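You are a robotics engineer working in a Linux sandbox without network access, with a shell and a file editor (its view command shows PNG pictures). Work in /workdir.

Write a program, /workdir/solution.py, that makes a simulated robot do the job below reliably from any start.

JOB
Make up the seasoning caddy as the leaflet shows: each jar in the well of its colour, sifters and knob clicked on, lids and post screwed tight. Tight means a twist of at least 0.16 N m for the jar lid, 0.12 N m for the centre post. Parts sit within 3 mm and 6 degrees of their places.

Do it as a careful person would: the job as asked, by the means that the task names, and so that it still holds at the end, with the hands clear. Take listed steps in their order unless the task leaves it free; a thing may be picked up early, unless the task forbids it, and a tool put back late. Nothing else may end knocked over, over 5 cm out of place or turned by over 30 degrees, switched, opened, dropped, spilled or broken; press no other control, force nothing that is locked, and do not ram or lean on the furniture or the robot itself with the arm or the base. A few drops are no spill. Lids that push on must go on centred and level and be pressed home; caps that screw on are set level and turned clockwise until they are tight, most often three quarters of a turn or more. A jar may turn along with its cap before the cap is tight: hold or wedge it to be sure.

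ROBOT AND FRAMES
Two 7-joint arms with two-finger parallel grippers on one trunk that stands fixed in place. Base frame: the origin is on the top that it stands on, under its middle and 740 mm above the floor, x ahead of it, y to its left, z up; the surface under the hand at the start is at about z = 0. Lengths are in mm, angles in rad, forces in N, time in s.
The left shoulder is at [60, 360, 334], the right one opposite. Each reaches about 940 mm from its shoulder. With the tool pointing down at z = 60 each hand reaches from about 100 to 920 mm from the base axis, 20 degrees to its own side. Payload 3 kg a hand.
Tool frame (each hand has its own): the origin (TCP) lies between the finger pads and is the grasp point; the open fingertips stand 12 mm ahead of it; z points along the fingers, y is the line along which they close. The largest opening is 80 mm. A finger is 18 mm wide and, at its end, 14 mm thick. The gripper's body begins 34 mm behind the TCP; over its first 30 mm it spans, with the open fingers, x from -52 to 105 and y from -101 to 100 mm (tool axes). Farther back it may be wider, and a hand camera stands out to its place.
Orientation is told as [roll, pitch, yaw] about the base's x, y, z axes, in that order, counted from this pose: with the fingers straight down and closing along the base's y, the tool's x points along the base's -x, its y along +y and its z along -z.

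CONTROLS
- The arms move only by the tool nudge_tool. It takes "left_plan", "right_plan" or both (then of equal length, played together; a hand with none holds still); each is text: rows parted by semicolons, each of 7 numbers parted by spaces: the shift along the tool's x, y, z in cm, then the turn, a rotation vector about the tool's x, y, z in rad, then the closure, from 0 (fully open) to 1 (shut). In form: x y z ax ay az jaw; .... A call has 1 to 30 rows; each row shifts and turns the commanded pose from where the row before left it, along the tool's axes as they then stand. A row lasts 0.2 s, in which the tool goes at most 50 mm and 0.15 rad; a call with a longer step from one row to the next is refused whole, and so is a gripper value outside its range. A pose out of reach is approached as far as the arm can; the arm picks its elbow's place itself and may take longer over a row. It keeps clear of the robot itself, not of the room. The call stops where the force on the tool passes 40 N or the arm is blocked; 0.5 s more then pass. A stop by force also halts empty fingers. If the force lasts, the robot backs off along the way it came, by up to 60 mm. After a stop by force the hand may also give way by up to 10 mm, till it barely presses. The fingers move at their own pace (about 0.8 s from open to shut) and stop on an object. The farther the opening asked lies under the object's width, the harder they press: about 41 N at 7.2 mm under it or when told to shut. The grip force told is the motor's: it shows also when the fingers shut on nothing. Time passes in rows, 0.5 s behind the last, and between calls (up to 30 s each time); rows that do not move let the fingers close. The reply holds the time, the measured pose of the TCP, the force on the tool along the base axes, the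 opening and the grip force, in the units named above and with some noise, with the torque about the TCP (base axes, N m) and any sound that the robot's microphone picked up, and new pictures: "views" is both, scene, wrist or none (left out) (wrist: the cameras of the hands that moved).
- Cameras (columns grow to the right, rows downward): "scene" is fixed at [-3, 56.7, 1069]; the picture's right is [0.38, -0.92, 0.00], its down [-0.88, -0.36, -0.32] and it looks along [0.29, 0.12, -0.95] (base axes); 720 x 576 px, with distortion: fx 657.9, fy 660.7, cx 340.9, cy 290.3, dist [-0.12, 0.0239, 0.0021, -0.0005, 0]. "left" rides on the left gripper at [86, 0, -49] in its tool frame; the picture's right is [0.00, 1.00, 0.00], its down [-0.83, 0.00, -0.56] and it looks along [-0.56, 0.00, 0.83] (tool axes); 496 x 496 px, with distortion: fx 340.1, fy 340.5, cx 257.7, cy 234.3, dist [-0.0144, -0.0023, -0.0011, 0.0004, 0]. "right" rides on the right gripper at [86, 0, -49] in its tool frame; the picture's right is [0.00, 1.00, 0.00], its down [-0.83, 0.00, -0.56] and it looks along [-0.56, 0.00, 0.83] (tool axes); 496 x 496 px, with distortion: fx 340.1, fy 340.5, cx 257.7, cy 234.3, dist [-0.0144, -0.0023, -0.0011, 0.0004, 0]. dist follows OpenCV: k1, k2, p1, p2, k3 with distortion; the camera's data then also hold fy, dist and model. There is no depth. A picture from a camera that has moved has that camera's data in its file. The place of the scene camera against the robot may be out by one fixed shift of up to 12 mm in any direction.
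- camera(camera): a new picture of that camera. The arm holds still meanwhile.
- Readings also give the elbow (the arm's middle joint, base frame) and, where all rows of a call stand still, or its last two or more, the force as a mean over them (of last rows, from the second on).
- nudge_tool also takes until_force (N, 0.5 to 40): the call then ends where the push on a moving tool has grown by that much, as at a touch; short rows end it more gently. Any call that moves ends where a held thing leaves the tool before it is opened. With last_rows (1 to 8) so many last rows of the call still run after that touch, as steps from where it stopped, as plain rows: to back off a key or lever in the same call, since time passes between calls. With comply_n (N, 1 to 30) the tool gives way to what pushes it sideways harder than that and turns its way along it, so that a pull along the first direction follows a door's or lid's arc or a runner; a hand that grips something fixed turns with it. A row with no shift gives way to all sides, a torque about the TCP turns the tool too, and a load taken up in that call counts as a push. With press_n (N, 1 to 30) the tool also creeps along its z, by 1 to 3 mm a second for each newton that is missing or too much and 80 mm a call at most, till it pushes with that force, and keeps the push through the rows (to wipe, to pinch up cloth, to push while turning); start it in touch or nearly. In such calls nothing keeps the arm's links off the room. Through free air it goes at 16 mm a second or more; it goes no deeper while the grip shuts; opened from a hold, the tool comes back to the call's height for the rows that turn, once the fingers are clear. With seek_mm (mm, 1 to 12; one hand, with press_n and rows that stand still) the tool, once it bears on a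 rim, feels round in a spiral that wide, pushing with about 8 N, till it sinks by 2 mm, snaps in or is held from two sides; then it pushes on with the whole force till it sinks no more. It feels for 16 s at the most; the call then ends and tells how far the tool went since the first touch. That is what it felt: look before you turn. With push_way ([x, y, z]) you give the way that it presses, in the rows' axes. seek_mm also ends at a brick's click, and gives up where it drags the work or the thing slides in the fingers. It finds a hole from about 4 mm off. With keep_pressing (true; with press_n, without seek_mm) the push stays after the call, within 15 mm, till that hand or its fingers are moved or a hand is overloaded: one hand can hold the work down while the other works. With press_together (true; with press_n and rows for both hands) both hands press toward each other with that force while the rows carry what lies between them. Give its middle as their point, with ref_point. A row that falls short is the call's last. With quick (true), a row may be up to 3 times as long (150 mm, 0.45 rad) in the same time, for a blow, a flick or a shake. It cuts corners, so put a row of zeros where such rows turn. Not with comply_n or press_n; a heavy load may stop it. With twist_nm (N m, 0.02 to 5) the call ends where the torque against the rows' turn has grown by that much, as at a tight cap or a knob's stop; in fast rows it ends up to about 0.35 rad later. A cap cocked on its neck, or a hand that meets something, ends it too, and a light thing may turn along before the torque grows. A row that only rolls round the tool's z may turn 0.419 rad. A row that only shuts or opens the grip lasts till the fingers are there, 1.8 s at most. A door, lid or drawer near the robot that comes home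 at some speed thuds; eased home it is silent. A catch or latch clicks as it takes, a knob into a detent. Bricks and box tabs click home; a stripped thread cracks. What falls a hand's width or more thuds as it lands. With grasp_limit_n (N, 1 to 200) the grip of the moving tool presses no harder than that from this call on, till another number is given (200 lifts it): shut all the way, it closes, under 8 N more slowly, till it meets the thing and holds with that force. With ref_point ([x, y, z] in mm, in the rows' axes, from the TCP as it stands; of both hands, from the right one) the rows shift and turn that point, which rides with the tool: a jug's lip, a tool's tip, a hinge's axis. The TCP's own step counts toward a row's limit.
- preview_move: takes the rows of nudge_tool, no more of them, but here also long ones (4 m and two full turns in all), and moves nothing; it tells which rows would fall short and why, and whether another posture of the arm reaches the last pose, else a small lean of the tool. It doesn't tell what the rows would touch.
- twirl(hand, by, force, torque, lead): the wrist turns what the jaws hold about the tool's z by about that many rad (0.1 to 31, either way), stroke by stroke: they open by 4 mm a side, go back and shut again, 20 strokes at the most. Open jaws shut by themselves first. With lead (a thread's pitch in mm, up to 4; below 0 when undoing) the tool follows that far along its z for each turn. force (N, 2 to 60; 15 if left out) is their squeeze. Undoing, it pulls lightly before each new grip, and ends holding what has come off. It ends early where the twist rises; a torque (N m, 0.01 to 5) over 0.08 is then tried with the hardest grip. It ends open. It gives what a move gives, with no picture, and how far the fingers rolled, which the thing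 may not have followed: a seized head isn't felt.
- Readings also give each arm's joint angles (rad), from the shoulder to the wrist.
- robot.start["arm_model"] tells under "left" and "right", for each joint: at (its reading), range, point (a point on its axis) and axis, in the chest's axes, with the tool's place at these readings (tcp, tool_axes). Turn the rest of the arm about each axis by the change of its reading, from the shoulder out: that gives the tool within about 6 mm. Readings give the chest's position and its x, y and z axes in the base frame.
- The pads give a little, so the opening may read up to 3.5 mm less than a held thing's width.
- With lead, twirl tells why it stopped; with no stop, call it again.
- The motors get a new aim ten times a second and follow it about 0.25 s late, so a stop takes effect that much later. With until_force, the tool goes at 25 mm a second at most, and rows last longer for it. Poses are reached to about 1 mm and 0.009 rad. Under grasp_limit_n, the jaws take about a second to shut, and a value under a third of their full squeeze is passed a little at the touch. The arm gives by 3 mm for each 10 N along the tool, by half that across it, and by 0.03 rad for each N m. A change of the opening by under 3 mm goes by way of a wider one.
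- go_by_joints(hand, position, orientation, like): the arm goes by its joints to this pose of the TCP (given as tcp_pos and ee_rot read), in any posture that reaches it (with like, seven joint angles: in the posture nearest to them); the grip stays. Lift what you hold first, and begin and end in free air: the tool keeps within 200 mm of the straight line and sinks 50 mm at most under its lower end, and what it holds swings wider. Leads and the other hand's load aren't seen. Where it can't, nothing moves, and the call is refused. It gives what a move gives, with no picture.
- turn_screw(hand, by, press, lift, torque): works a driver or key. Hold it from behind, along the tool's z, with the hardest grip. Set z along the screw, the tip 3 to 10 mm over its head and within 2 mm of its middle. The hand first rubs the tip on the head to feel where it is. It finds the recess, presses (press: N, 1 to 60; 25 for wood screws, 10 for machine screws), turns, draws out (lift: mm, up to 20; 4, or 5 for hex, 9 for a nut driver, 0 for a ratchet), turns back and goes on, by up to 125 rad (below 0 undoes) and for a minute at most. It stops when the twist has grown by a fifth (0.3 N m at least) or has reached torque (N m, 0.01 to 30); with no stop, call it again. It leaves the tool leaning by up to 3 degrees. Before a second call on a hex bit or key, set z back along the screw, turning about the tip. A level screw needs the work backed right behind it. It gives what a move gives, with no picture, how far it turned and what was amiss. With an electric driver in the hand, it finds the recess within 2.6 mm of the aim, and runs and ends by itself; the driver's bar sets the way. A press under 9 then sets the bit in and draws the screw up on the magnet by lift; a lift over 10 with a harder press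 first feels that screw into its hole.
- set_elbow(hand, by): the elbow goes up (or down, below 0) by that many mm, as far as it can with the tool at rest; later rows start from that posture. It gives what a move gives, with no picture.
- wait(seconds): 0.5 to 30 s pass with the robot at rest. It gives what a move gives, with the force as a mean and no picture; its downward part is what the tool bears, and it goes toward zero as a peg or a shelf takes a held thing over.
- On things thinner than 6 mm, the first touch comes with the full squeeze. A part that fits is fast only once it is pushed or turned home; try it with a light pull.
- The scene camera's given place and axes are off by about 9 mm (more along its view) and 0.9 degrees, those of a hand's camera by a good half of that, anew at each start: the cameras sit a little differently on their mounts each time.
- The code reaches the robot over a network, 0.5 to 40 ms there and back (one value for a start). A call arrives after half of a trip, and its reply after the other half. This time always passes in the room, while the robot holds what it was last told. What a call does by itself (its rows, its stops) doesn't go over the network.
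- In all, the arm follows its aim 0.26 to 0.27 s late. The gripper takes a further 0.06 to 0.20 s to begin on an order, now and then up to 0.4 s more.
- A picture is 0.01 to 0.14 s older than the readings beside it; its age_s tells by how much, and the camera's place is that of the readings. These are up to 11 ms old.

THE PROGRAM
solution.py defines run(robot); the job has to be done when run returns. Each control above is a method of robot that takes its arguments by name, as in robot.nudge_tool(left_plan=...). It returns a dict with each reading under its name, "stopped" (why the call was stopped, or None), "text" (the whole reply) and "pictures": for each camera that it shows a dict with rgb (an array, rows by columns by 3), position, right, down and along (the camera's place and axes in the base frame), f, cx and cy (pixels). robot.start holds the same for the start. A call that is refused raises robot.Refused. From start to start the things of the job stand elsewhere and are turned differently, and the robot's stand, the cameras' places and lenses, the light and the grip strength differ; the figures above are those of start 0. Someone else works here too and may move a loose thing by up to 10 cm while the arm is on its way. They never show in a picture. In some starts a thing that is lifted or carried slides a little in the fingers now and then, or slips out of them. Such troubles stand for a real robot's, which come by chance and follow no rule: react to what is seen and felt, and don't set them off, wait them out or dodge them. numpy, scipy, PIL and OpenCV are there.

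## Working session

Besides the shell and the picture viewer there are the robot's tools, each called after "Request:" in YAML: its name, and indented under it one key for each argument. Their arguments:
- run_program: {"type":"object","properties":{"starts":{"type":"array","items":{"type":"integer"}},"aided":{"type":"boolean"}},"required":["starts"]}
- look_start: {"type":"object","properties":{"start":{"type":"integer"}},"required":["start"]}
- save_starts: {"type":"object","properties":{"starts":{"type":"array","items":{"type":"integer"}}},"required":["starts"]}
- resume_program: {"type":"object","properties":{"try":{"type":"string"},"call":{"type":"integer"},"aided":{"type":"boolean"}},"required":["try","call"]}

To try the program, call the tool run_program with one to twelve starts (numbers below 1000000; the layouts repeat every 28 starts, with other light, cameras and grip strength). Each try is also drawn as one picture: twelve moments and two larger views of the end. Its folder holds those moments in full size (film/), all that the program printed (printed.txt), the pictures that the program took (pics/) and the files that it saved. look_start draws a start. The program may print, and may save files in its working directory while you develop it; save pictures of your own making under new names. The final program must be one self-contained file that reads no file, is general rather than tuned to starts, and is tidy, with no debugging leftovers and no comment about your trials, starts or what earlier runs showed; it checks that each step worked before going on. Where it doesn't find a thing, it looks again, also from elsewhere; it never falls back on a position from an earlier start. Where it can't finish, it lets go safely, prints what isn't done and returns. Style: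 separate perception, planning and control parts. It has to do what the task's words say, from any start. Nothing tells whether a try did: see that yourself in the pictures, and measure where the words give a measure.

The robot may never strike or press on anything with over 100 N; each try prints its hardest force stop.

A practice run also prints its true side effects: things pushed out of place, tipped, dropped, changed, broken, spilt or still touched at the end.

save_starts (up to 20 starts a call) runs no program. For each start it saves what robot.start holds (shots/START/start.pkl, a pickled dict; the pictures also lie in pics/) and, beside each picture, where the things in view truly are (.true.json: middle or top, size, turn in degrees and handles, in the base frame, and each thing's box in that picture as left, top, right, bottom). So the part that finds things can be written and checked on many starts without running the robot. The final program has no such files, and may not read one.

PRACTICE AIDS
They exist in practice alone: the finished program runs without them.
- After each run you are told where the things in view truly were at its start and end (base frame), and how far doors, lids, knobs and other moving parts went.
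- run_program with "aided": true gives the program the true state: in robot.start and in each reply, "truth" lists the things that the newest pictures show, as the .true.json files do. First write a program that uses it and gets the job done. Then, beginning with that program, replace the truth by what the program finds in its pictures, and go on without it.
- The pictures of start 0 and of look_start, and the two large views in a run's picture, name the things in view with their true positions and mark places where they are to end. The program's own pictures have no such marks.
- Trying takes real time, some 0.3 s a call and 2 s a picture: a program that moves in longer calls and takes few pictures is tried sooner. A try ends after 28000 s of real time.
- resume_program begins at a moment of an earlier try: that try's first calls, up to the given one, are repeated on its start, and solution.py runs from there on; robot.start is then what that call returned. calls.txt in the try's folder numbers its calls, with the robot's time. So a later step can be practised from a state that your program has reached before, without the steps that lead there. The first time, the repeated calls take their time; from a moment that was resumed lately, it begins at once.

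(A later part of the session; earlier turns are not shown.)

View /workdir/runs/043_start105/film.png

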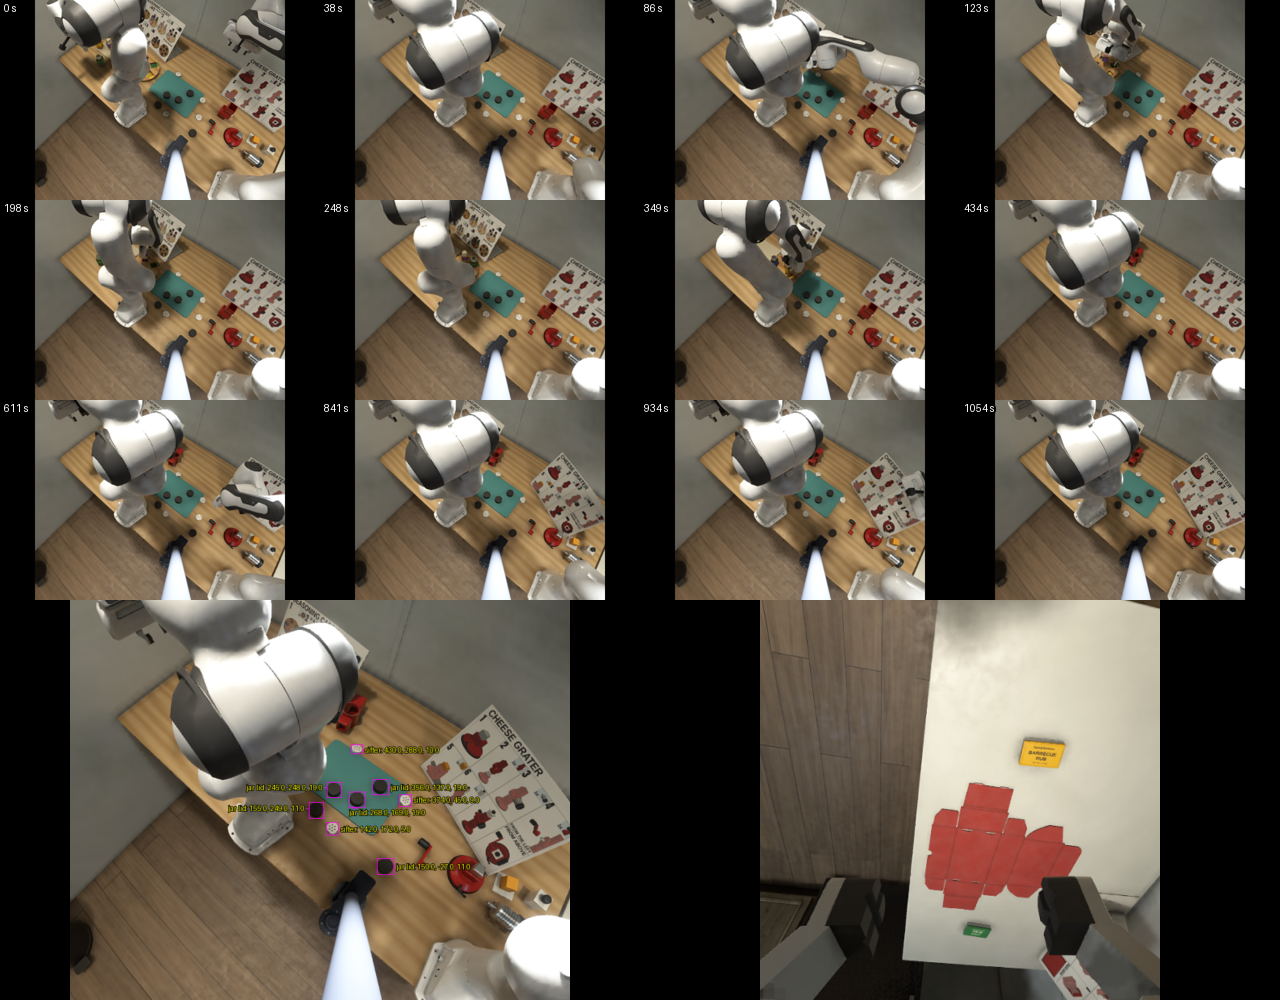

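```bash
cd /workdir; cat src/s0_head.py src/s1_shapes.py
```

```text
"""Make up the seasoning caddy: jars into their wells, then sifters, lids, centre post and knob.

Lengths are in mm, angles in rad, forces in N.  A pose is a 4 x 4 matrix in the base frame.  A part's own
frame has its origin in the middle of its foot and z along its axis.
"""
import heapq
from dataclasses import dataclass, field
from functools import lru_cache, partial
from itertools import islice, product, takewhile
from typing import NamedTuple

import cv2
import numpy as np
from scipy import ndimage
from scipy.optimize import least_squares
from scipy.spatial import cKDTree
from scipy.spatial.transform import Rotation

HANDS = ("left", "right")
UP = np.array([0.0, 0.0, 1.0])
TURN = 2 * np.pi


class Trouble(Exception):
    """A step did not work out; the caller may look again and try another way."""


class Unsafe(Exception):
    """The job has to end, as going on might do harm."""


# ======================================================================================================
# Geometry
# ======================================================================================================

def _spin(angle, i, j):
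    angle = np.asarray(angle, float)
    pose = np.zeros(angle.shape + (4, 4)) + np.eye(4)
    pose[..., i, i] = pose[..., j, j] = np.cos(angle)
    pose[..., j, i] = np.sin(angle)
    pose[..., i, j] = -np.sin(angle)
    return pose


def rot_x(angle):
    return _spin(angle, 1, 2)


def rot_y(angle):
    return _spin(angle, 2, 0)


def rot_z(angle):
    return _spin(angle, 0, 1)


def shift(vector):
    vector = np.asarray(vector, float)
    pose = np.zeros(vector.shape[:-1] + (4, 4)) + np.eye(4)
    pose[..., :3, 3] = vector
    return pose


def twist(vector):
    """The pose of a shift (first three numbers) with a rotation vector (last three)."""
    vector = np.asarray(vector, float)
    pose = shift(vector[..., :3])
    pose[..., :3, :3] = Rotation.from_rotvec(vector[..., 3:]).as_matrix()
    return pose


def untwist(pose):
    return np.concatenate([pose[..., :3, 3], Rotation.from_matrix(pose[..., :3, :3]).as_rotvec()], -1)


def inverse(pose):
    return np.linalg.inv(pose)


def place(pose, points):
    """Points (n, 3) carried by one pose or by a stack of poses."""
    return points @ np.swapaxes(pose[..., :3, :3], -1, -2) + pose[..., None, :3, 3]


def carry_balls(pose, balls):
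    """The same for balls, which are rows of x, y, z and radius."""
    centres = place(pose, balls[:, :3])
    return np.concatenate([centres, np.broadcast_to(balls[:, 3:], centres.shape[:-1] + (1,))], -1)


def balls_at(points, radius):
    return np.c_[points, np.full(len(points), radius)]


def about(point, motion):
    """A motion given in base axes, with its turn made about a point."""
    return shift(point) @ motion @ shift(-np.asarray(point))


def straight(pose, offset, steps=4):
    """Poses along a shift given in base axes."""
    return shift(np.linspace(0, 1, steps + 1)[1:, None] * offset) @ pose


def length(vectors):
    return np.linalg.norm(vectors, axis=-1)


def unit(vectors):
    return vectors / np.maximum(length(vectors), 1e-9)[..., None]


def wrap(angle):
    return (angle + np.pi) % TURN - np.pi


def lean(pose):
    """How far a pose's z axis is from pointing up."""
    return np.arccos(np.clip(pose[..., 2, 2], -1, 1))


def angle_between(first, second):
    return length(untwist(inverse(first) @ second)[..., 3:])


def turned_onto(axis, goal):
    """The least turn that brings one direction onto another."""
    normal = np.cross(axis, goal)
    return twist(np.r_[0, 0, 0, unit(normal) * np.arctan2(length(normal), axis @ goal)])


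def grid(*axes):
    return np.stack(np.meshgrid(*axes, indexing="ij"), -1).reshape(-1, len(axes)).astype(float)


TOOL_DOWN = np.diag([-1.0, 1.0, -1.0, 1.0])


def pose_from_reading(position, angles):
    return shift(position) @ rot_z(angles[2]) @ rot_y(angles[1]) @ rot_x(angles[0]) @ TOOL_DOWN


def angles_of(tool):
    turn = tool @ TOOL_DOWN
    yaw = np.arctan2(turn[1, 0], turn[0, 0])
    rest = rot_z(-yaw) @ turn
    return np.array([np.arctan2(-rest[1, 2], rest[1, 1]), np.arctan2(-rest[2, 0], rest[0, 0]), yaw])


# ======================================================================================================
# The parts
# ======================================================================================================

COLOURS = ("red", "yellow", "green", "purple", "blue")      # anticlockwise round the caddy
WELL_CIRCLE, WELL_HALF, WELL_FLOOR, CADDY_TOP = 72.0, 22.8, 10.0, 27.9


def rounded_square(points, half, corner):
    """Signed distance of points from a square with rounded corners; a circle if `corner` equals `half`."""
    beyond = abs(points[..., :2]) - np.asarray(half - corner)[..., None]
    return length(np.maximum(beyond, 0)) + np.minimum(beyond.max(-1), 0) - corner


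def circle(height, radius):
    corners = int(1.6 * radius) + 5
    return place(rot_z(np.arange(corners) * TURN / corners), np.array([[radius, 0, height]]))[:, 0]


class Shape:
    """A solid of stacked rings, sampled into coloured patches and into edges.

    A ring is (z, half width, corner radius or None if round, sharp, material up to the next ring); they
    run from the middle of the foot outwards, up, and in to the middle of the top.
    """

    SIDES = 40

    def __init__(self, rings):
        sizes, sharp, materials = [], [], []
        for ring, after in zip(rings, rings[1:] + rings[-1:]):
            first, last = (np.array([z, half, corner or half]) for z, half, corner, *_ in (ring, after))
            steps = int(length((last - first)[:2]) / 7) + 1
            sizes += list(np.linspace(first, last, steps + 1)[:-1])
            sharp += [ring[3]] + [False] * (steps - 1)
            materials += [ring[4]] * steps
        z, half, corner = np.array(sizes).T[..., None]
        outer = np.flatnonzero(half > 1e-6)
        self.profile = [values[outer, 0] for values in (z + 1e-4 * np.arange(len(z))[:, None], half, corner)]
        self.height, self.half_width = z.max(), half.max()
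        self.square, self.bore = bool((corner < half).any()), 0.0
        levels = np.linspace(0, self.height, int(self.height / 8) + 3)[1:-1]
        self.balls = np.c_[levels[:, None] * UP, np.interp(levels, *self.profile[:2]) * (1.2 if self.square else 1.03)]

        angle = np.arange(self.SIDES) * TURN / self.SIDES
        outward, radius = np.c_[np.cos(angle), np.sin(angle)], half + 0 * angle
        for _ in range(8):
            radius = radius - rounded_square(radius[..., None] * outward, half, corner)
        mesh = np.dstack([radius[..., None] * outward, z + 0 * angle])
        beside = np.roll(mesh, -1, 1)
        faces = np.cross(beside[1:] - mesh[:-1], mesh[1:] - beside[:-1]) / 2
        normals = unit(faces)
        chosen = grid(range(len(faces)), range(self.SIDES)).sum(1) % 3 == 0
        self.points = ((mesh + beside)[:-1] + (mesh + beside)[1:]).reshape(-1, 3)[chosen] / 4
        self.areas = 3 * faces.reshape(-1, 3)[chosen]
        self.materials = np.repeat(materials[:-1], self.SIDES)[chosen]
        self.cloud = mesh[outer].reshape(-1, 3)

        along_rings = [mesh[1:-1], beside[1:-1], normals[:-1], normals[1:]]
        across_rings = [mesh[:-1], mesh[1:], normals, np.roll(normals, 1, 1)]
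        self.edges = np.concatenate([np.stack(e, 2).reshape(-1, 4, 3) for e in (along_rings, across_rings)])
        self.sharp = np.r_[np.repeat(sharp[1:-1], self.SIDES), np.zeros(normals[..., 0].size, bool)]

    def mark(self, corners, side=UP):
        """Adds the outline of something level that is seen from one side, above or below."""
        for first, second in zip(corners, np.roll(corners, -1, 0)):
            ends = np.linspace(first, second, int(length(second - first) / 6) + 2)
            self.edges = np.concatenate([self.edges, [[a, b, side, side] for a, b in zip(ends, ends[1:])]])
            self.sharp = np.r_[self.sharp, np.ones(len(ends) - 1, bool)]

    def hollow_out(self, bore, *circles):
        """Opens the foot to a radius; the circles (height, radius) are what shows through it."""
        self.bore = bore + 0.1
        for height, radius in ((0, bore), *circles):
            self.mark(circle(height, radius), -UP)

    def keep_edges(self, chosen):
        self.edges, self.sharp = self.edges[chosen], self.sharp[chosen]

    def paint(self, points, area, material):
        """Adds level patches of another material."""
        self.points = np.concatenate([self.points, points])
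        self.areas = np.concatenate([self.areas, np.tile(UP * area / len(points), (len(points), 1))])
        self.materials = np.r_[self.materials, [material] * len(points)]

    def contains(self, points, skin):
        """Whether points lie deeper than `skin` inside."""
        z = points[..., 2]
        half, corner = (np.interp(z + skin, self.profile[0], sizes) for sizes in self.profile[1:])
        return (rounded_square(points, half, corner) < -skin) & (z > skin) & (z < self.height - skin)

    def hides(self, points, rays):
        """Whether the shape itself is in the way of rays that leave these points on it."""
        solid = self.contains(points[:, None] + rays[:, None] * np.geomspace(2, 140, 16)[:, None], 0.3).any(1)
        at_foot = points - rays * points[:, 2:] / np.minimum(rays[:, 2:], -1e-6)
        in_hollow = (rays[:, 2] < 0) & (length(points[:, :2]) < self.bore)
        return np.where(in_hollow, length(at_foot[:, :2]) > self.bore, solid)


def jar_shape(colour):
    spice = colour + " spice"
    return Shape([(0, 0, None, False, spice), (0, 20, 4, False, spice), (1.5, 21.6, 5, False, spice),
                  (33, 21.9, 5, True, colour), (66.3, 21.9, 5, True, spice), (74, 21.3, 5, False, spice),
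                  (81, 18.2, None, False, "glass"), (82.3, 19.5, None, False, "glass"),
                  (87.6, 19.1, None, False, "glass"), (90.3, 17.2, None, False, "glass"),
                  (95.4, 17.1, None, True, "glass"), (95.4, 15, None, False, spice), (95.4, 0, None, False, spice)])


def turned_shape(*bands, sharp=()):
    """A round solid from bands of a material and its pairs of height and radius; `sharp` pairs are creases."""
    return Shape([(*pair, None, pair in sharp, material) for material, *pairs in bands for pair in pairs])


def well_pose(colour):
    """Where a jar stands in the caddy's frame."""
    return rot_z(COLOURS.index(colour) * TURN / 5) @ shift([WELL_CIRCLE, 0, WELL_FLOOR])


def caddy_shape():
    shape = turned_shape(("wood", (0, 0), (0, 112.7), (CADDY_TOP, 112.7), (CADDY_TOP, 3), (40, 3), (40, 0)))
    shape.points, shape.areas, shape.materials = shape.points[:0], shape.areas[:0], shape.materials[:0]
    shape.keep_edges(length(shape.edges[:, 0, :2]) < 4)
    balls = grid(np.arange(-108, 109, 9), np.arange(-108, 109, 9), [CADDY_TOP - 5], [6.5])
    shape.balls = balls[length(balls[:, :2]) < 108]
    square, top = np.array([[1, 1, 0], [-1, 1, 0], [-1, -1, 0], [1, -1, 0]]), CADDY_TOP - WELL_FLOOR
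    for colour in COLOURS:
        well = well_pose(colour)
        shape.mark(place(well, square * WELL_HALF + [0, 0, top]))
        shape.mark(place(well, square * [5, 17, 0] + [31, 0, top]))
        shape.paint(place(well, grid([-14, -5, 5, 14], [-14, -5, 5, 14], [3])), 1400, colour)
        shape.paint(place(well, grid([29, 33], [-12, 0, 12], [top])), 340, colour)
    return shape


def sifter_shape():
    """Its side lies in shade, so only the rims and the middle hole count as edges."""
    shape = turned_shape(("white", (0, 0)), ("shade", (0, 19.2)), ("white", (7.3, 19.4), (8.6, 18.6), (8.6, 0)),
                         sharp=[(7.3, 19.4)])
    shape.keep_edges(shape.edges[:, 0, 2] > 6)
    shape.mark(circle(8.6, 2))
    shape.mark(circle(0, 19.2), -UP)
    shape.hollow_out(17.4, (7.2, 2))
    return shape


def lid_shape():
    shape = turned_shape(("black", (0, 0), (0, 23.5), (20.6, 22.3), (20.6, 0)), sharp=[(0, 23.5), (20.6, 22.3)])
    shape.hollow_out(21.2, (18.6, 20))
    return shape


KNOB_CREASES = [(0, 7.8), (0, 13.8), (4.6, 19.2), (13.3, 19.1)]
SHAPES = {
    "caddy": caddy_shape(),
    "sifter": sifter_shape(),
    "lid": lid_shape(),
    "post": turned_shape(("brown", (0, 0), (0, 17), (6, 17), (8.2, 11), (125.3, 10.9)),
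                         ("steel", (125.3, 6), (135.5, 5.9), (136.5, 4.5), (136.5, 0)), sharp=[(125.3, 10.9)]),
    "knob": turned_shape(("hole", (0, 0)), ("brown", *KNOB_CREASES, (20, 18.8), (24, 15.9), (27, 8.8), (28.6, 3),
                                            (29, 0)), sharp=KNOB_CREASES),
    **{colour + " jar": jar_shape(colour) for colour in COLOURS}}
NEEDED = {**{name: 1 for name in SHAPES}, "sifter": 5, "lid": 5}


@dataclass(eq=False)
class Part:
    name: str
    pose: np.ndarray
    sights: list = field(default_factory=list)      # views, with depth pictures, of it where it is now
    base: "Part" = None                             # what it is mounted on
    turned: float = 0.0                             # how far it has been screwed on
    slack: bool = False                             # on its thread, but not tight yet

    @property
    def shape(self):
        return SHAPES[self.name]

    @property
    def kind(self):
        return self.name.split()[-1]

    @property
    def middle(self):
        return place(self.pose, UP[None] * self.shape.height / 2)[0]

    @property
    def stands(self):
        return lean(self.pose) < 1e-3

    @property
    def lies(self):
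        """Whether it is a long part on its side."""
        return self.kind in ("jar", "post") and lean(self.pose) > 0.8

    @property
    def upturned(self):
        return self.pose[2, 2] < -0.5

    @property
    def floor(self):
        return self.cloud()[:, 2].min()

    def cloud(self):
        return place(self.pose, self.shape.cloud)

    def balls(self):
        return carry_balls(self.pose, self.shape.balls)

    def stack(self):
        """This part and all that it is mounted on, from the top down."""
        return [self] + (self.base.stack() if self.base else [])


@dataclass(eq=False)
class Seat:
    """Where a part of some name belongs."""
    name: str
    base: Part
    offset: np.ndarray

    @property
    def pose(self):
        return self.base.pose @ self.offset


def seats_for(kind, parts):
    """The seats for one kind of part on what is mounted so far."""
    base_kind, height = {"jar": ("caddy", 0), "sifter": ("jar", 89.0), "lid": ("sifter", -10.0),
                         "post": ("caddy", CADDY_TOP), "knob": ("post", 125.4)}[kind]
    bases = [part for part in parts if part.kind == base_kind and part.stack()[-1].kind == "caddy"]
    if kind == "jar":
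        return [Seat(colour + " jar", base, well_pose(colour)) for base in bases for colour in COLOURS]
    return [Seat(kind, base, shift(UP * height)) for base in bases]
```

```bash
cd /workdir; cat src/s2a_view.py src/s2b_colour.py src/s2c_table.py
```

```text
# ======================================================================================================
# Perception: pictures
# ======================================================================================================

def given_pose(picture):
    pose = shift(picture["position"])
    axes = np.stack([picture[axis] for axis in ("right", "down", "along")], 1)
    pose[:3, :3] = Rotation.from_matrix(axes).as_matrix()
    return pose


@dataclass(eq=False)
class Camera:
    """What is learnt about one hand's camera."""
    mount: np.ndarray                                               # its given pose in the tool frame
    error: np.ndarray = field(default_factory=lambda: np.zeros(6))  # how it really sits, as a twist
    cast: np.ndarray = None                                         # the table's hue as it shows it


class View:
    """One picture of a hand's camera, freed of distortion; `tool` is the hand's pose at the time."""

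    def __init__(self, picture, camera, tool):
        self.camera, self.given = camera, tool @ camera.mount
        self.focal = np.array([picture["f"], picture.get("fy", picture["f"])])
        self.centre = np.array([picture["cx"], picture["cy"]])
        matrix = np.diag([*self.focal, 1])
        matrix[:2, 2] = self.centre
        self.size = np.array(picture["rgb"].shape[1::-1])
        maps = cv2.initUndistortRectifyMap(matrix, np.array(picture.get("dist", np.zeros(5)), float), None, matrix,
                                           self.size.tolist(), cv2.CV_32FC1)
        self.rgb = cv2.remap(np.ascontiguousarray(picture["rgb"], np.uint8), *maps, cv2.INTER_CUBIC,
                             borderMode=cv2.BORDER_REPLICATE)
        self.fixed_depth = np.full(self.size[::-1] // 2 + 1, np.inf, np.float32)

    @property
    def pose(self):
        return self.given @ twist(self.camera.error)

    def pixels(self, seen):
        """Pixels of points in the camera's frame, and whether they are in the picture."""
        pixels = seen[..., :2] / np.maximum(seen[..., 2:], 1) * self.focal + self.centre
        inside = ((pixels > 3) & (pixels < self.size - 4)).all(-1) & (seen[..., 2] > 20)
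        return np.where(inside[..., None], pixels, 0), inside

    def depth_with(self, balls):
        """A half-size picture of how far off the robot and these balls are."""
        centres = place(inverse(self.pose), balls[:, :3])
        depth = np.full_like(self.fixed_depth, np.inf)
        for index in np.argsort(-centres[:, 2]):
            (x, y, z), radius = centres[index], balls[index, 3]
            if z > radius + 5 and max(abs(x), abs(y)) < z + 2 * radius:
                squared = z * z - radius * radius
                centre = (np.array([x, y]) * z / squared * self.focal + self.centre) / 2
                size, stretch = self.focal[0] / 2 * radius / np.sqrt(squared), np.sqrt(1 + (x * x + y * y) / squared)
                cv2.ellipse(depth, (centre, (2 * size * stretch, 2 * size), np.degrees(np.arctan2(y, x))), z, -1)
        return np.minimum(depth, self.fixed_depth)

    def shows(self, seen, depth):
        """Pixels of points in the camera's frame, and whether nothing in the depth picture hides them."""
        pixels, inside = self.pixels(seen)
        column, row = np.moveaxis((pixels / 2 + 0.5).astype(int), -1, 0)
        return pixels, inside & (seen[..., 2] < depth[row, column])

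    def rays(self, pixels):
        return unit(np.c_[(pixels - self.centre) / self.focal, np.ones(len(pixels))])


# ======================================================================================================
# Perception: exact poses from edges, and how the cameras sit
# ======================================================================================================

CAMERA_SPREAD = np.array([5, 5, 5, 0.008, 0.008, 0.008])


def visible_edges(shape, pose, view, depth):
    """The outline and the creases of a shape as a view shows them: ends in the camera's frame."""
    to_camera = inverse(view.pose) @ pose
    eye = inverse(to_camera)[:3, 3]
    middles = shape.edges[:, :2].mean(1)
    rays = unit(eye - middles)
    facing = np.einsum("nki,ni->nk", shape.edges[:, 2:], rays)
    index = np.flatnonzero((facing.prod(1) < 0) | shape.sharp & (facing.max(1) > 0.15))
    index = index[~shape.hides(middles[index], rays[index])]
    index = index[view.shows(place(to_camera, middles[index]), depth)[1]]
    return place(to_camera, shape.edges[index, 0]), place(to_camera, shape.edges[index, 1])


def edge_misses(view, first, second, reach):
    """Looks across each edge for the nearest clear step in colour.

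    Returns the edges' middles, how each one's pixel offset grows with a shift of it, the offsets, weights.
    """
    middles = (first + second) / 2
    pixels = view.pixels(middles)[0]
    along = (second[:, :2] / second[:, 2:] - first[:, :2] / first[:, 2:]) * view.focal
    weights = np.minimum(length(along) / 5, 1)
    along = unit(along)
    across = along[:, ::-1] * [1, -1]
    offsets = np.arange(-reach - 1.5, reach + 1.6, 0.5)
    spots = pixels[:, None] + offsets[:, None] * across[:, None]
    profile = sum(cv2.remap(view.rgb, (spots + side * along[:, None]).astype(np.float32), None, cv2.INTER_LINEAR,
                            borderMode=cv2.BORDER_REPLICATE).astype(np.float32) for side in (-1.2, 0, 1.2)) / 3
    profile = ndimage.gaussian_filter1d(profile, 1.0, axis=1)
    steps = (profile[:, 2:] - profile[:, :-2]) / (profile.mean((1, 2), keepdims=True) + 12)
    strength = length(steps) + 1.5 * length(steps - steps.mean(2, keepdims=True))
    before, here, after = strength[:, :-2], strength[:, 1:-1], strength[:, 2:]
    offsets = offsets[2:-2]
    merit = np.sqrt(here) * ((here >= before) & (here >= after)) * np.exp(-(offsets / (reach + 0.5)) ** 2)
    best = np.arange(len(merit)), merit.argmax(1)
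    before, here, after = before[best], here[best], after[best]
    misses = offsets[best[1]] + 0.25 * (after - before) / np.maximum(2 * here - before - after, 1e-6)
    clarity = np.clip((here - 0.03) / 0.12, 0, 1) * (merit[best] > 0)
    slope = across * view.focal / middles[:, 2:]
    slope = np.c_[slope, -(slope * middles[:, :2]).sum(1) / middles[:, 2]]
    return middles, slope, np.where(clarity > 0, misses, reach), weights, clarity


def fit_edges(sightings, spreads, cameras=(), reaches=(5, 4, 3, 2, 2)):
    """Moves parts, and the given cameras on their mounts, until the parts' edges lie on those in the pictures.

    `sightings` maps each part to pairs of a view and its depth picture.  `spreads` maps each part to a
    6 x 6 matrix whose columns are the shifts and turns (base axes, about its middle) that it may well make.
    Returns for each part how much of its edges was found, from 0 to 1.
    """
    parts, cameras = list(sightings), list(cameras)
    moved = np.r_[np.zeros(6 * len(parts)), *[camera.error / CAMERA_SPREAD for camera in cameras]]
    for reach in reaches:
        normal, pull, support = np.eye(len(moved)), -moved, {}
        for index, part in enumerate(parts):
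            found, total = 0.0, 1.0
            for view, depth in sightings[part]:
                first, second = visible_edges(part.shape, part.pose, view, depth)
                if not len(first):
                    continue
                middles, slope, misses, weights, clarity = edge_misses(view, first, second, reach)
                found += weights @ (clarity * np.exp(-(misses / 1.2) ** 2))
                total += weights.sum()
                pose, rows = view.pose, np.zeros((len(misses), len(moved)))
                outer = slope @ pose[:3, :3].T
                lever = place(pose, middles) - part.middle
                rows[:, 6 * index:6 * index + 6] = np.c_[outer, np.cross(lever, outer)] @ spreads[part]
                if view.camera in cameras:
                    start = 6 * (len(parts) + cameras.index(view.camera))
                    rows[:, start:start + 6] = -np.c_[slope, np.cross(middles, slope)] * CAMERA_SPREAD
                weights = weights * clarity / (1 + (misses / (0.3 * reach)) ** 2)
                normal += rows.T @ (rows * weights[:, None])
                pull += rows.T @ (weights * misses)
            support[part] = found / total
        step = np.linalg.solve(normal, pull)
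        moved += step
        for part, change in zip(parts, step.reshape(-1, 6)):
            part.pose = about(part.middle, twist(spreads[part] @ change)) @ part.pose
        for camera, change in zip(cameras, step.reshape(-1, 6)[len(parts):]):
            camera.error = camera.error + change * CAMERA_SPREAD
    return support


def matched_rays(views):
    """Rows of two views' indices and the rays along which both see the same speck of texture."""
    sift, matcher, features, rows = cv2.SIFT_create(500, contrastThreshold=0.02), cv2.BFMatcher(), [], []
    for view in views:
        grey = cv2.cvtColor(view.rgb, cv2.COLOR_RGB2GRAY)
        clear = cv2.resize(np.uint8(view.fixed_depth > 200), grey.shape[::-1])
        keys, descriptors = sift.detectAndCompute(np.uint8(np.clip(75 * np.log(grey / 8 + 0.75), 0, 255)), clear)
        features.append((view.rays(np.array([key.pt for key in keys]).reshape(-1, 2) - 0.25), descriptors))
    for i, j in zip(*np.triu_indices(len(views), 1)):
        apart = length(views[i].given[:3, 3] - views[j].given[:3, 3])
        if 30 < apart < 600 and min(len(features[i][0]), len(features[j][0])) > 1:
            for best, second in matcher.knnMatch(features[i][1], features[j][1], k=2):
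                if best.distance < 0.75 * second.distance:
                    rows.append([i, j, *features[i][0][best.queryIdx], *features[j][0][best.trainIdx]])
    return np.array(rows).reshape(-1, 8)


def align_cameras(views, cameras):
    """A first measure of how the cameras sit: rays to the same speck must meet."""
    rows = matched_rays(views)
    given = np.array([view.given for view in views])
    owner = [cameras.index(view.camera) for view in views]

    def meet(errors):
        poses = given @ twist(errors.reshape(-1, 6) * CAMERA_SPREAD)[owner]
        first, second = poses[rows[:, 0].astype(int)], poses[rows[:, 1].astype(int)]
        one = np.einsum("nij,nj->ni", first[:, :3, :3], rows[:, 2:5])
        other = np.einsum("nij,nj->ni", second[:, :3, :3], rows[:, 5:])
        base, normal = second[:, :3, 3] - first[:, :3, 3], np.cross(one, other)
        ranges = np.array([(np.cross(base, ray) * normal).sum(1) for ray in (other, one)])
        ranges /= (normal ** 2).sum(1) + 1e-9
        return views[0].focal[0] * (base * unit(normal)).sum(1) / np.maximum(np.hypot(*ranges), 1), ranges

    errors = np.zeros(6 * len(cameras))
    misses, ranges = meet(errors)
    rows = rows[(abs(misses) < 15) & ((ranges > 80) & (ranges < 900)).all(0)]
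    for scale in (4, 1.5, 0.5, 0.3):
        errors = least_squares(lambda x: np.r_[meet(x)[0], 0.3 * x], errors, loss="cauchy", f_scale=scale).x
    for camera, error in zip(cameras, errors.reshape(-1, 6)):
        camera.error = error * CAMERA_SPREAD


# ======================================================================================================
# Perception: colours
# ======================================================================================================

# Hue (degrees) and saturation in the plane of log(R/G), log(B/G); their scatter along and across; the log
# of the brightness against the surroundings, and its scatter.
MATERIALS = {
    "wood": (-57, 0.42, 0.06, 0.018, 0.0, 0.16), "beige": (-62, 0.22, 0.035, 0.014, 0.0, 0.16),
    "teal": (-170, 0.42, 0.05, 0.035, 0.0, 0.16), "paper": (-58, 0.08, 0.045, 0.02, 0.1, 0.35),
    "white": (-61, 0.08, 0.045, 0.03, 0.55, 0.25), "black": (-49, 0.1, 0.09, 0.07, -0.8, 0.4),
    "brown": (-47, 0.52, 0.11, 0.035, -0.75, 0.32), "glass": (-59, 0.16, 0.07, 0.03, 0.05, 0.4),
    "steel": (-49, 0.14, 0.14, 0.03, -0.3, 0.5), "hole": (-47, 0.45, 0.25, 0.08, -1.5, 0.45),
    "shade": (-61, 0.12, 0.1, 0.08, -0.2, 0.6),
    "red": (-13, 0.95, 0.3, 0.11, -0.4, 0.4), "red spice": (-20, 0.75, 0.3, 0.09, -0.4, 0.4),
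    "yellow": (-78, 1.3, 0.45, 0.08, -0.1, 0.3), "yellow spice": (-64, 0.95, 0.35, 0.09, -0.2, 0.3),
    "green": (-124, 0.73, 0.25, 0.14, -0.4, 0.4), "green spice": (-90, 0.45, 0.15, 0.08, -0.4, 0.4),
    "purple": (46, 0.58, 0.22, 0.11, -0.45, 0.35), "purple spice": (-66, 0.34, 0.08, 0.035, -0.05, 0.4),
    "blue": (113, 0.45, 0.19, 0.08, -0.4, 0.35), "blue spice": (-50, 0.18, 0.08, 0.045, -0.7, 0.4),
}
FLOORS = ("wood", "beige", "teal")


def tint(material):
    hue, saturation = MATERIALS[material][:2]
    return saturation * np.array([np.cos(np.radians(hue)), np.sin(np.radians(hue))])


def chroma(rgb):
    logs = np.log(cv2.GaussianBlur(rgb.astype(np.float32), (0, 0), 0.7) + 4)
    return logs[..., ::2] - logs[..., 1:2]


def colour_cast(views):
    """How far a camera's colours are off: roughly going by the grey fingers, then exactly by the table's wood."""
    hues = np.concatenate([chroma(view.rgb)[::6, ::6].reshape(-1, 2) for view in views])
    fingers = np.concatenate([view.fixed_depth[:-1:3, :-1:3].ravel() < 105 for view in views])
    cast, hues = np.median(hues[fingers], 0) - tint("paper"), hues - tint("wood")
    for reach in (0.12, 0.1, 0.08, 0.06, 0.06):
        cast = np.r_[hues[length(hues - cast) < reach], [cast]].mean(0)
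    return cast


@lru_cache(maxsize=40)
def colour_features(view):
    """Chroma, and brightness against the surroundings, for every second pixel."""
    pose = view.pose
    distance = np.clip(pose[2, 3] / max(-pose[2, 2], 0.3), 160, 600)
    grey = cv2.GaussianBlur(view.rgb, (0, 0), 0.7)[::2, ::2].mean(2)
    around = cv2.medianBlur(np.uint8(grey), 2 * int(28 * view.focal[0] / distance) + 1)
    hues = chroma(view.rgb)[::2, ::2] - view.camera.cast
    return np.dstack([hues, np.log((grey + 4) / (around + 4.0))]).astype(np.float32)


def likelihood(features, material, use_brightness=True):
    _, saturation, along, across, brightness, scatter = MATERIALS[material]
    axis = unit(tint(material)).astype(np.float32)
    squares = ((features[..., :2] @ axis - saturation) / along) ** 2 + (
        features[..., 1::-1] @ (axis * np.float32([1, -1])) / across) ** 2
    if use_brightness:
        squares = squares + ((features[..., 2] - brightness) / scatter) ** 2
    return (1 + squares / 6) ** -4.5 / (16 * along * across * (scatter if use_brightness else 0.4))


@lru_cache(maxsize=40)
def background(view):
    return sum(likelihood(colour_features(view), floor) for floor in FLOORS) / 3 + 0.05


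@lru_cache(maxsize=400)
def evidence(view, material):
    """From -1 to 1: whether each pixel shows this material rather than a floor, another label or anything else."""
    features = colour_features(view)
    rivals = [likelihood(features, colour) for colour in COLOURS if material in COLOURS and colour != material]
    odds = likelihood(features, material) / sum(rivals, background(view))
    return np.float16(np.clip(np.log(odds + 1e-6) / 2.5, -1, 1))


@lru_cache(maxsize=40)
def floor_shares(view):
    """For each pixel the chance that it shows wood, beige or teal, whatever the shade."""
    chances = np.dstack([likelihood(colour_features(view), name, False) for name in (*FLOORS, "paper")])
    return np.float16(chances[..., :3] / (chances.sum(2, keepdims=True) + 0.3))


def sample(view, depth, seen, image):
    """A half-size image's values at points in the camera's frame, and which of the points are in sight."""
    pixels, shown = view.shows(seen, depth)
    column, row = np.moveaxis((pixels / 2 + 0.5).astype(int), -1, 0)
    return image[row, column], shown


def colour_score(shape, poses, sights):
    """For each pose: the visible area (mm2, over all views) weighed by its evidence, and that area itself."""
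    score, area = np.zeros((2, len(poses)))
    for view, depth in sights:
        to_camera = np.float32(inverse(view.pose) @ poses)
        seen = place(to_camera, np.float32(shape.points))
        facing = -np.einsum("pni,pni->pn", np.float32(shape.areas) @ to_camera[:, :3, :3].swapaxes(1, 2), unit(seen))
        for material in set(shape.materials):
            chosen = shape.materials == material
            values, shown = sample(view, depth, seen[:, chosen], evidence(view, material))
            weights = np.maximum(facing[:, chosen], 0) * shown
            score += (weights * values).sum(1)
            area += weights.sum(1)
    return score, area


def climb(score, poses, spread, rng, settle=None, rounds=6, keep=5, brood=14):
    """The best pose found by varying the best ones again and again; `spread` is in base axes."""
    values = score(poses)
    for scale in 0.65 ** np.arange(rounds):
        best = np.argsort(-values)[:keep]
        parents = np.repeat(poses[best], brood, 0)
        centres = shift(parents[:, :3, 3])
        young = centres @ twist(rng.normal(size=(len(parents), 6)) * spread * scale) @ inverse(centres) @ parents
        young = settle(young) if settle else young
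        poses, values = np.concatenate([poses[best], young]), np.r_[values[best], score(young)]
    return poses[values.argmax()], values.max()


# ======================================================================================================
# Perception: the table, its boards, the walls and the leaflets
# ======================================================================================================

BOARD = 8.0                                 # thickness of the cutting boards
PAGE_HALF, PAGE_SLOPE, STAND_DEPTH = 210.0, np.array([139.0, 0, 264]), 193.0


class TableMap:
    """A plan of the table: which floor each cell has, as far as it has been seen."""

    STEP = 8.0
    XS, YS = np.arange(-140, 1000, STEP), np.arange(-1200, 1300, STEP)

    def __init__(self):
        self.cells = grid(self.XS, self.YS, [BOARD / 2])
        self.sums = np.zeros((len(self.cells), 4))

    def add(self, view, depth):
        shares, shown = sample(view, depth, place(inverse(view.pose), self.cells), floor_shares(view))
        weights = shown * (length(self.cells - view.pose[:3, 3]) < 800)
        self.sums += np.c_[shares, np.ones(len(shares))] * weights[:, None]

    def floors(self):
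        """For each cell the index of its floor, or -1."""
        shares = self.sums[:, :3] / np.maximum(self.sums[:, 3:], 1)
        return np.where(shares.sum(1) > 0.5, shares.argmax(1), -1).reshape(len(self.XS), -1)

    def extent(self):
        """How far the table is known to go: back, left and right."""
        wood = ndimage.binary_opening(self.floors() == 0, np.ones((5, 5))) & (self.XS[:, None] > 100)
        xs, ys = self.XS[wood.sum(1) > 14], self.YS[wood[self.XS < 480].sum(0) > 10]
        return (xs.max(), ys.max(), ys.min()) if len(xs) and len(ys) else (0.0, 0.0, 0.0)

    def heights(self):
        """The floor's height in each cell.  A board is a rectangle, whatever stands on it."""
        back, left, _ = self.extent()
        floors = np.where((self.XS[:, None] < back - 30) & (self.YS < left - 30), self.floors(), -1)
        mask = np.zeros(floors.shape, np.uint8)
        for floor in (1, 2):
            patches, count = ndimage.label(ndimage.binary_opening(floors == floor, np.ones((4, 4))))
            if count:
                largest = patches == 1 + np.bincount(patches.ravel())[1:].argmax()
                corners = cv2.boxPoints(cv2.minAreaRect(np.float32(np.argwhere(largest)[:, ::-1])))
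                cv2.fillConvexPoly(mask, np.round(corners).astype(np.int32), 1)
        return BOARD * mask

    def lookup(self, plan, points):
        index = np.round((points[..., :2] - [self.XS[0], self.YS[0]]) / self.STEP).astype(int)
        return plan[tuple(np.moveaxis(np.clip(index, 0, np.array(plan.shape) - 1), -1, 0))]


def leaflet_points(pose):
    page = grid(np.linspace(0, 1, 28), np.linspace(-PAGE_HALF, PAGE_HALF, 39))
    sides = grid(np.linspace(0, STAND_DEPTH, 17), [-PAGE_HALF, -150, 150, PAGE_HALF], np.arange(0, 265, 12))
    behind = (sides[:, 0] >= sides[:, 2] * PAGE_SLOPE[0] / PAGE_SLOPE[2]) & (
        (abs(sides[:, 1]) < PAGE_HALF) | (sides[:, 2] == 0))
    return place(pose, np.r_[page[:, :1] * PAGE_SLOPE + page[:, 1:] * [0, 1, 0], sides[behind]])


def find_leaflets(views, extent, rng):
    """Poses (middle of the front foot, x pointing back) of the leaflets on their stands."""
    def outline(margin):
        rise, half = np.linspace(0.03, 0.9, 12)[:, None] * PAGE_SLOPE, PAGE_HALF - margin
        foot = grid([margin], np.linspace(-200, 200, 24), [1.9 * max(margin, 0)])
        return np.r_[foot, rise + [0, half, 0], rise - [0, half, 0]]

    def score(poses, margins):
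        total = np.zeros(len(poses))
        for view in views:
            to_camera = np.float32(inverse(view.pose) @ poses)
            bare = 1 - floor_shares(view).sum(2, dtype=np.float32)
            for margin in margins:
                inner, shown = sample(view, view.fixed_depth, place(to_camera, outline(margin)),
                                      evidence(view, "paper") > 0)
                outer, also = sample(view, view.fixed_depth, place(to_camera, outline(-margin)), bare)
                total += ((inner * (1 - outer) - 0.5 * (1 - inner)) * (shown & also)).sum(1) / len(margins)
        return total

    back, left, right = extent
    x, y, yaw = grid(np.arange(340, back - 150, 40), np.arange(right, left - 150, 50), [-0.5, -0.25, 0, 0.25, 0.5]).T
    starts = shift(np.c_[x, y, 0 * x]) @ rot_z(yaw)
    rough, found = score(starts, [30]), []
    for _ in range(3):
        if not len(rough) or rough.max() < -1e5:
            break
        pose, _ = climb(partial(score, margins=[8, 24]), starts[np.argsort(-rough)[:12]], [20, 25, 0, 0, 0, 0.12],
                        rng, rounds=4, brood=10)
        pose, value = climb(partial(score, margins=[3, 6]), pose[None], [6, 8, 0, 0, 0, 0.03], rng, rounds=4, brood=8)
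        rough[abs(starts[:, 1, 3] - pose[1, 3]) < 2 * PAGE_HALF] = -1e6
        if value > 20 and all(abs(pose[1, 3] - other[1, 3]) > 400 for other in found):
            found.append(pose)
    return found


def find_clutter(sights, extent):
    """Points of low things that are no known part: no view shows a floor there, and some show a thing."""
    back, left, right = extent
    points = grid(np.arange(-60, back - 15, 10), np.arange(right + 15, left - 15, 10), np.arange(8, 130, 15))
    free, filled = np.zeros((2, len(points)))
    for view, depth in sights:
        floor = cv2.dilate(floor_shares(view).sum(2, dtype=np.float32), np.ones((2, 2))) > 0.25
        kinds = np.where(np.isfinite(depth[:len(floor), :floor.shape[1]]), 0, np.where(floor, 1, 2))
        kind, shown = sample(view, depth, place(inverse(view.pose), points), kinds)
        free += shown & (kind == 1)
        filled += shown & (kind == 2)
    solid = ((filled >= 2) & (filled > 4 * free)).reshape(len(np.unique(points[:, 0])), -1, 9)
    patches, _ = ndimage.label(solid, np.ones((3, 3, 3)))
    grounded = np.flatnonzero(np.bincount(patches[..., :2].ravel())[1:] >= 5) + 1
    return points[np.isin(patches, grounded).ravel()]
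```

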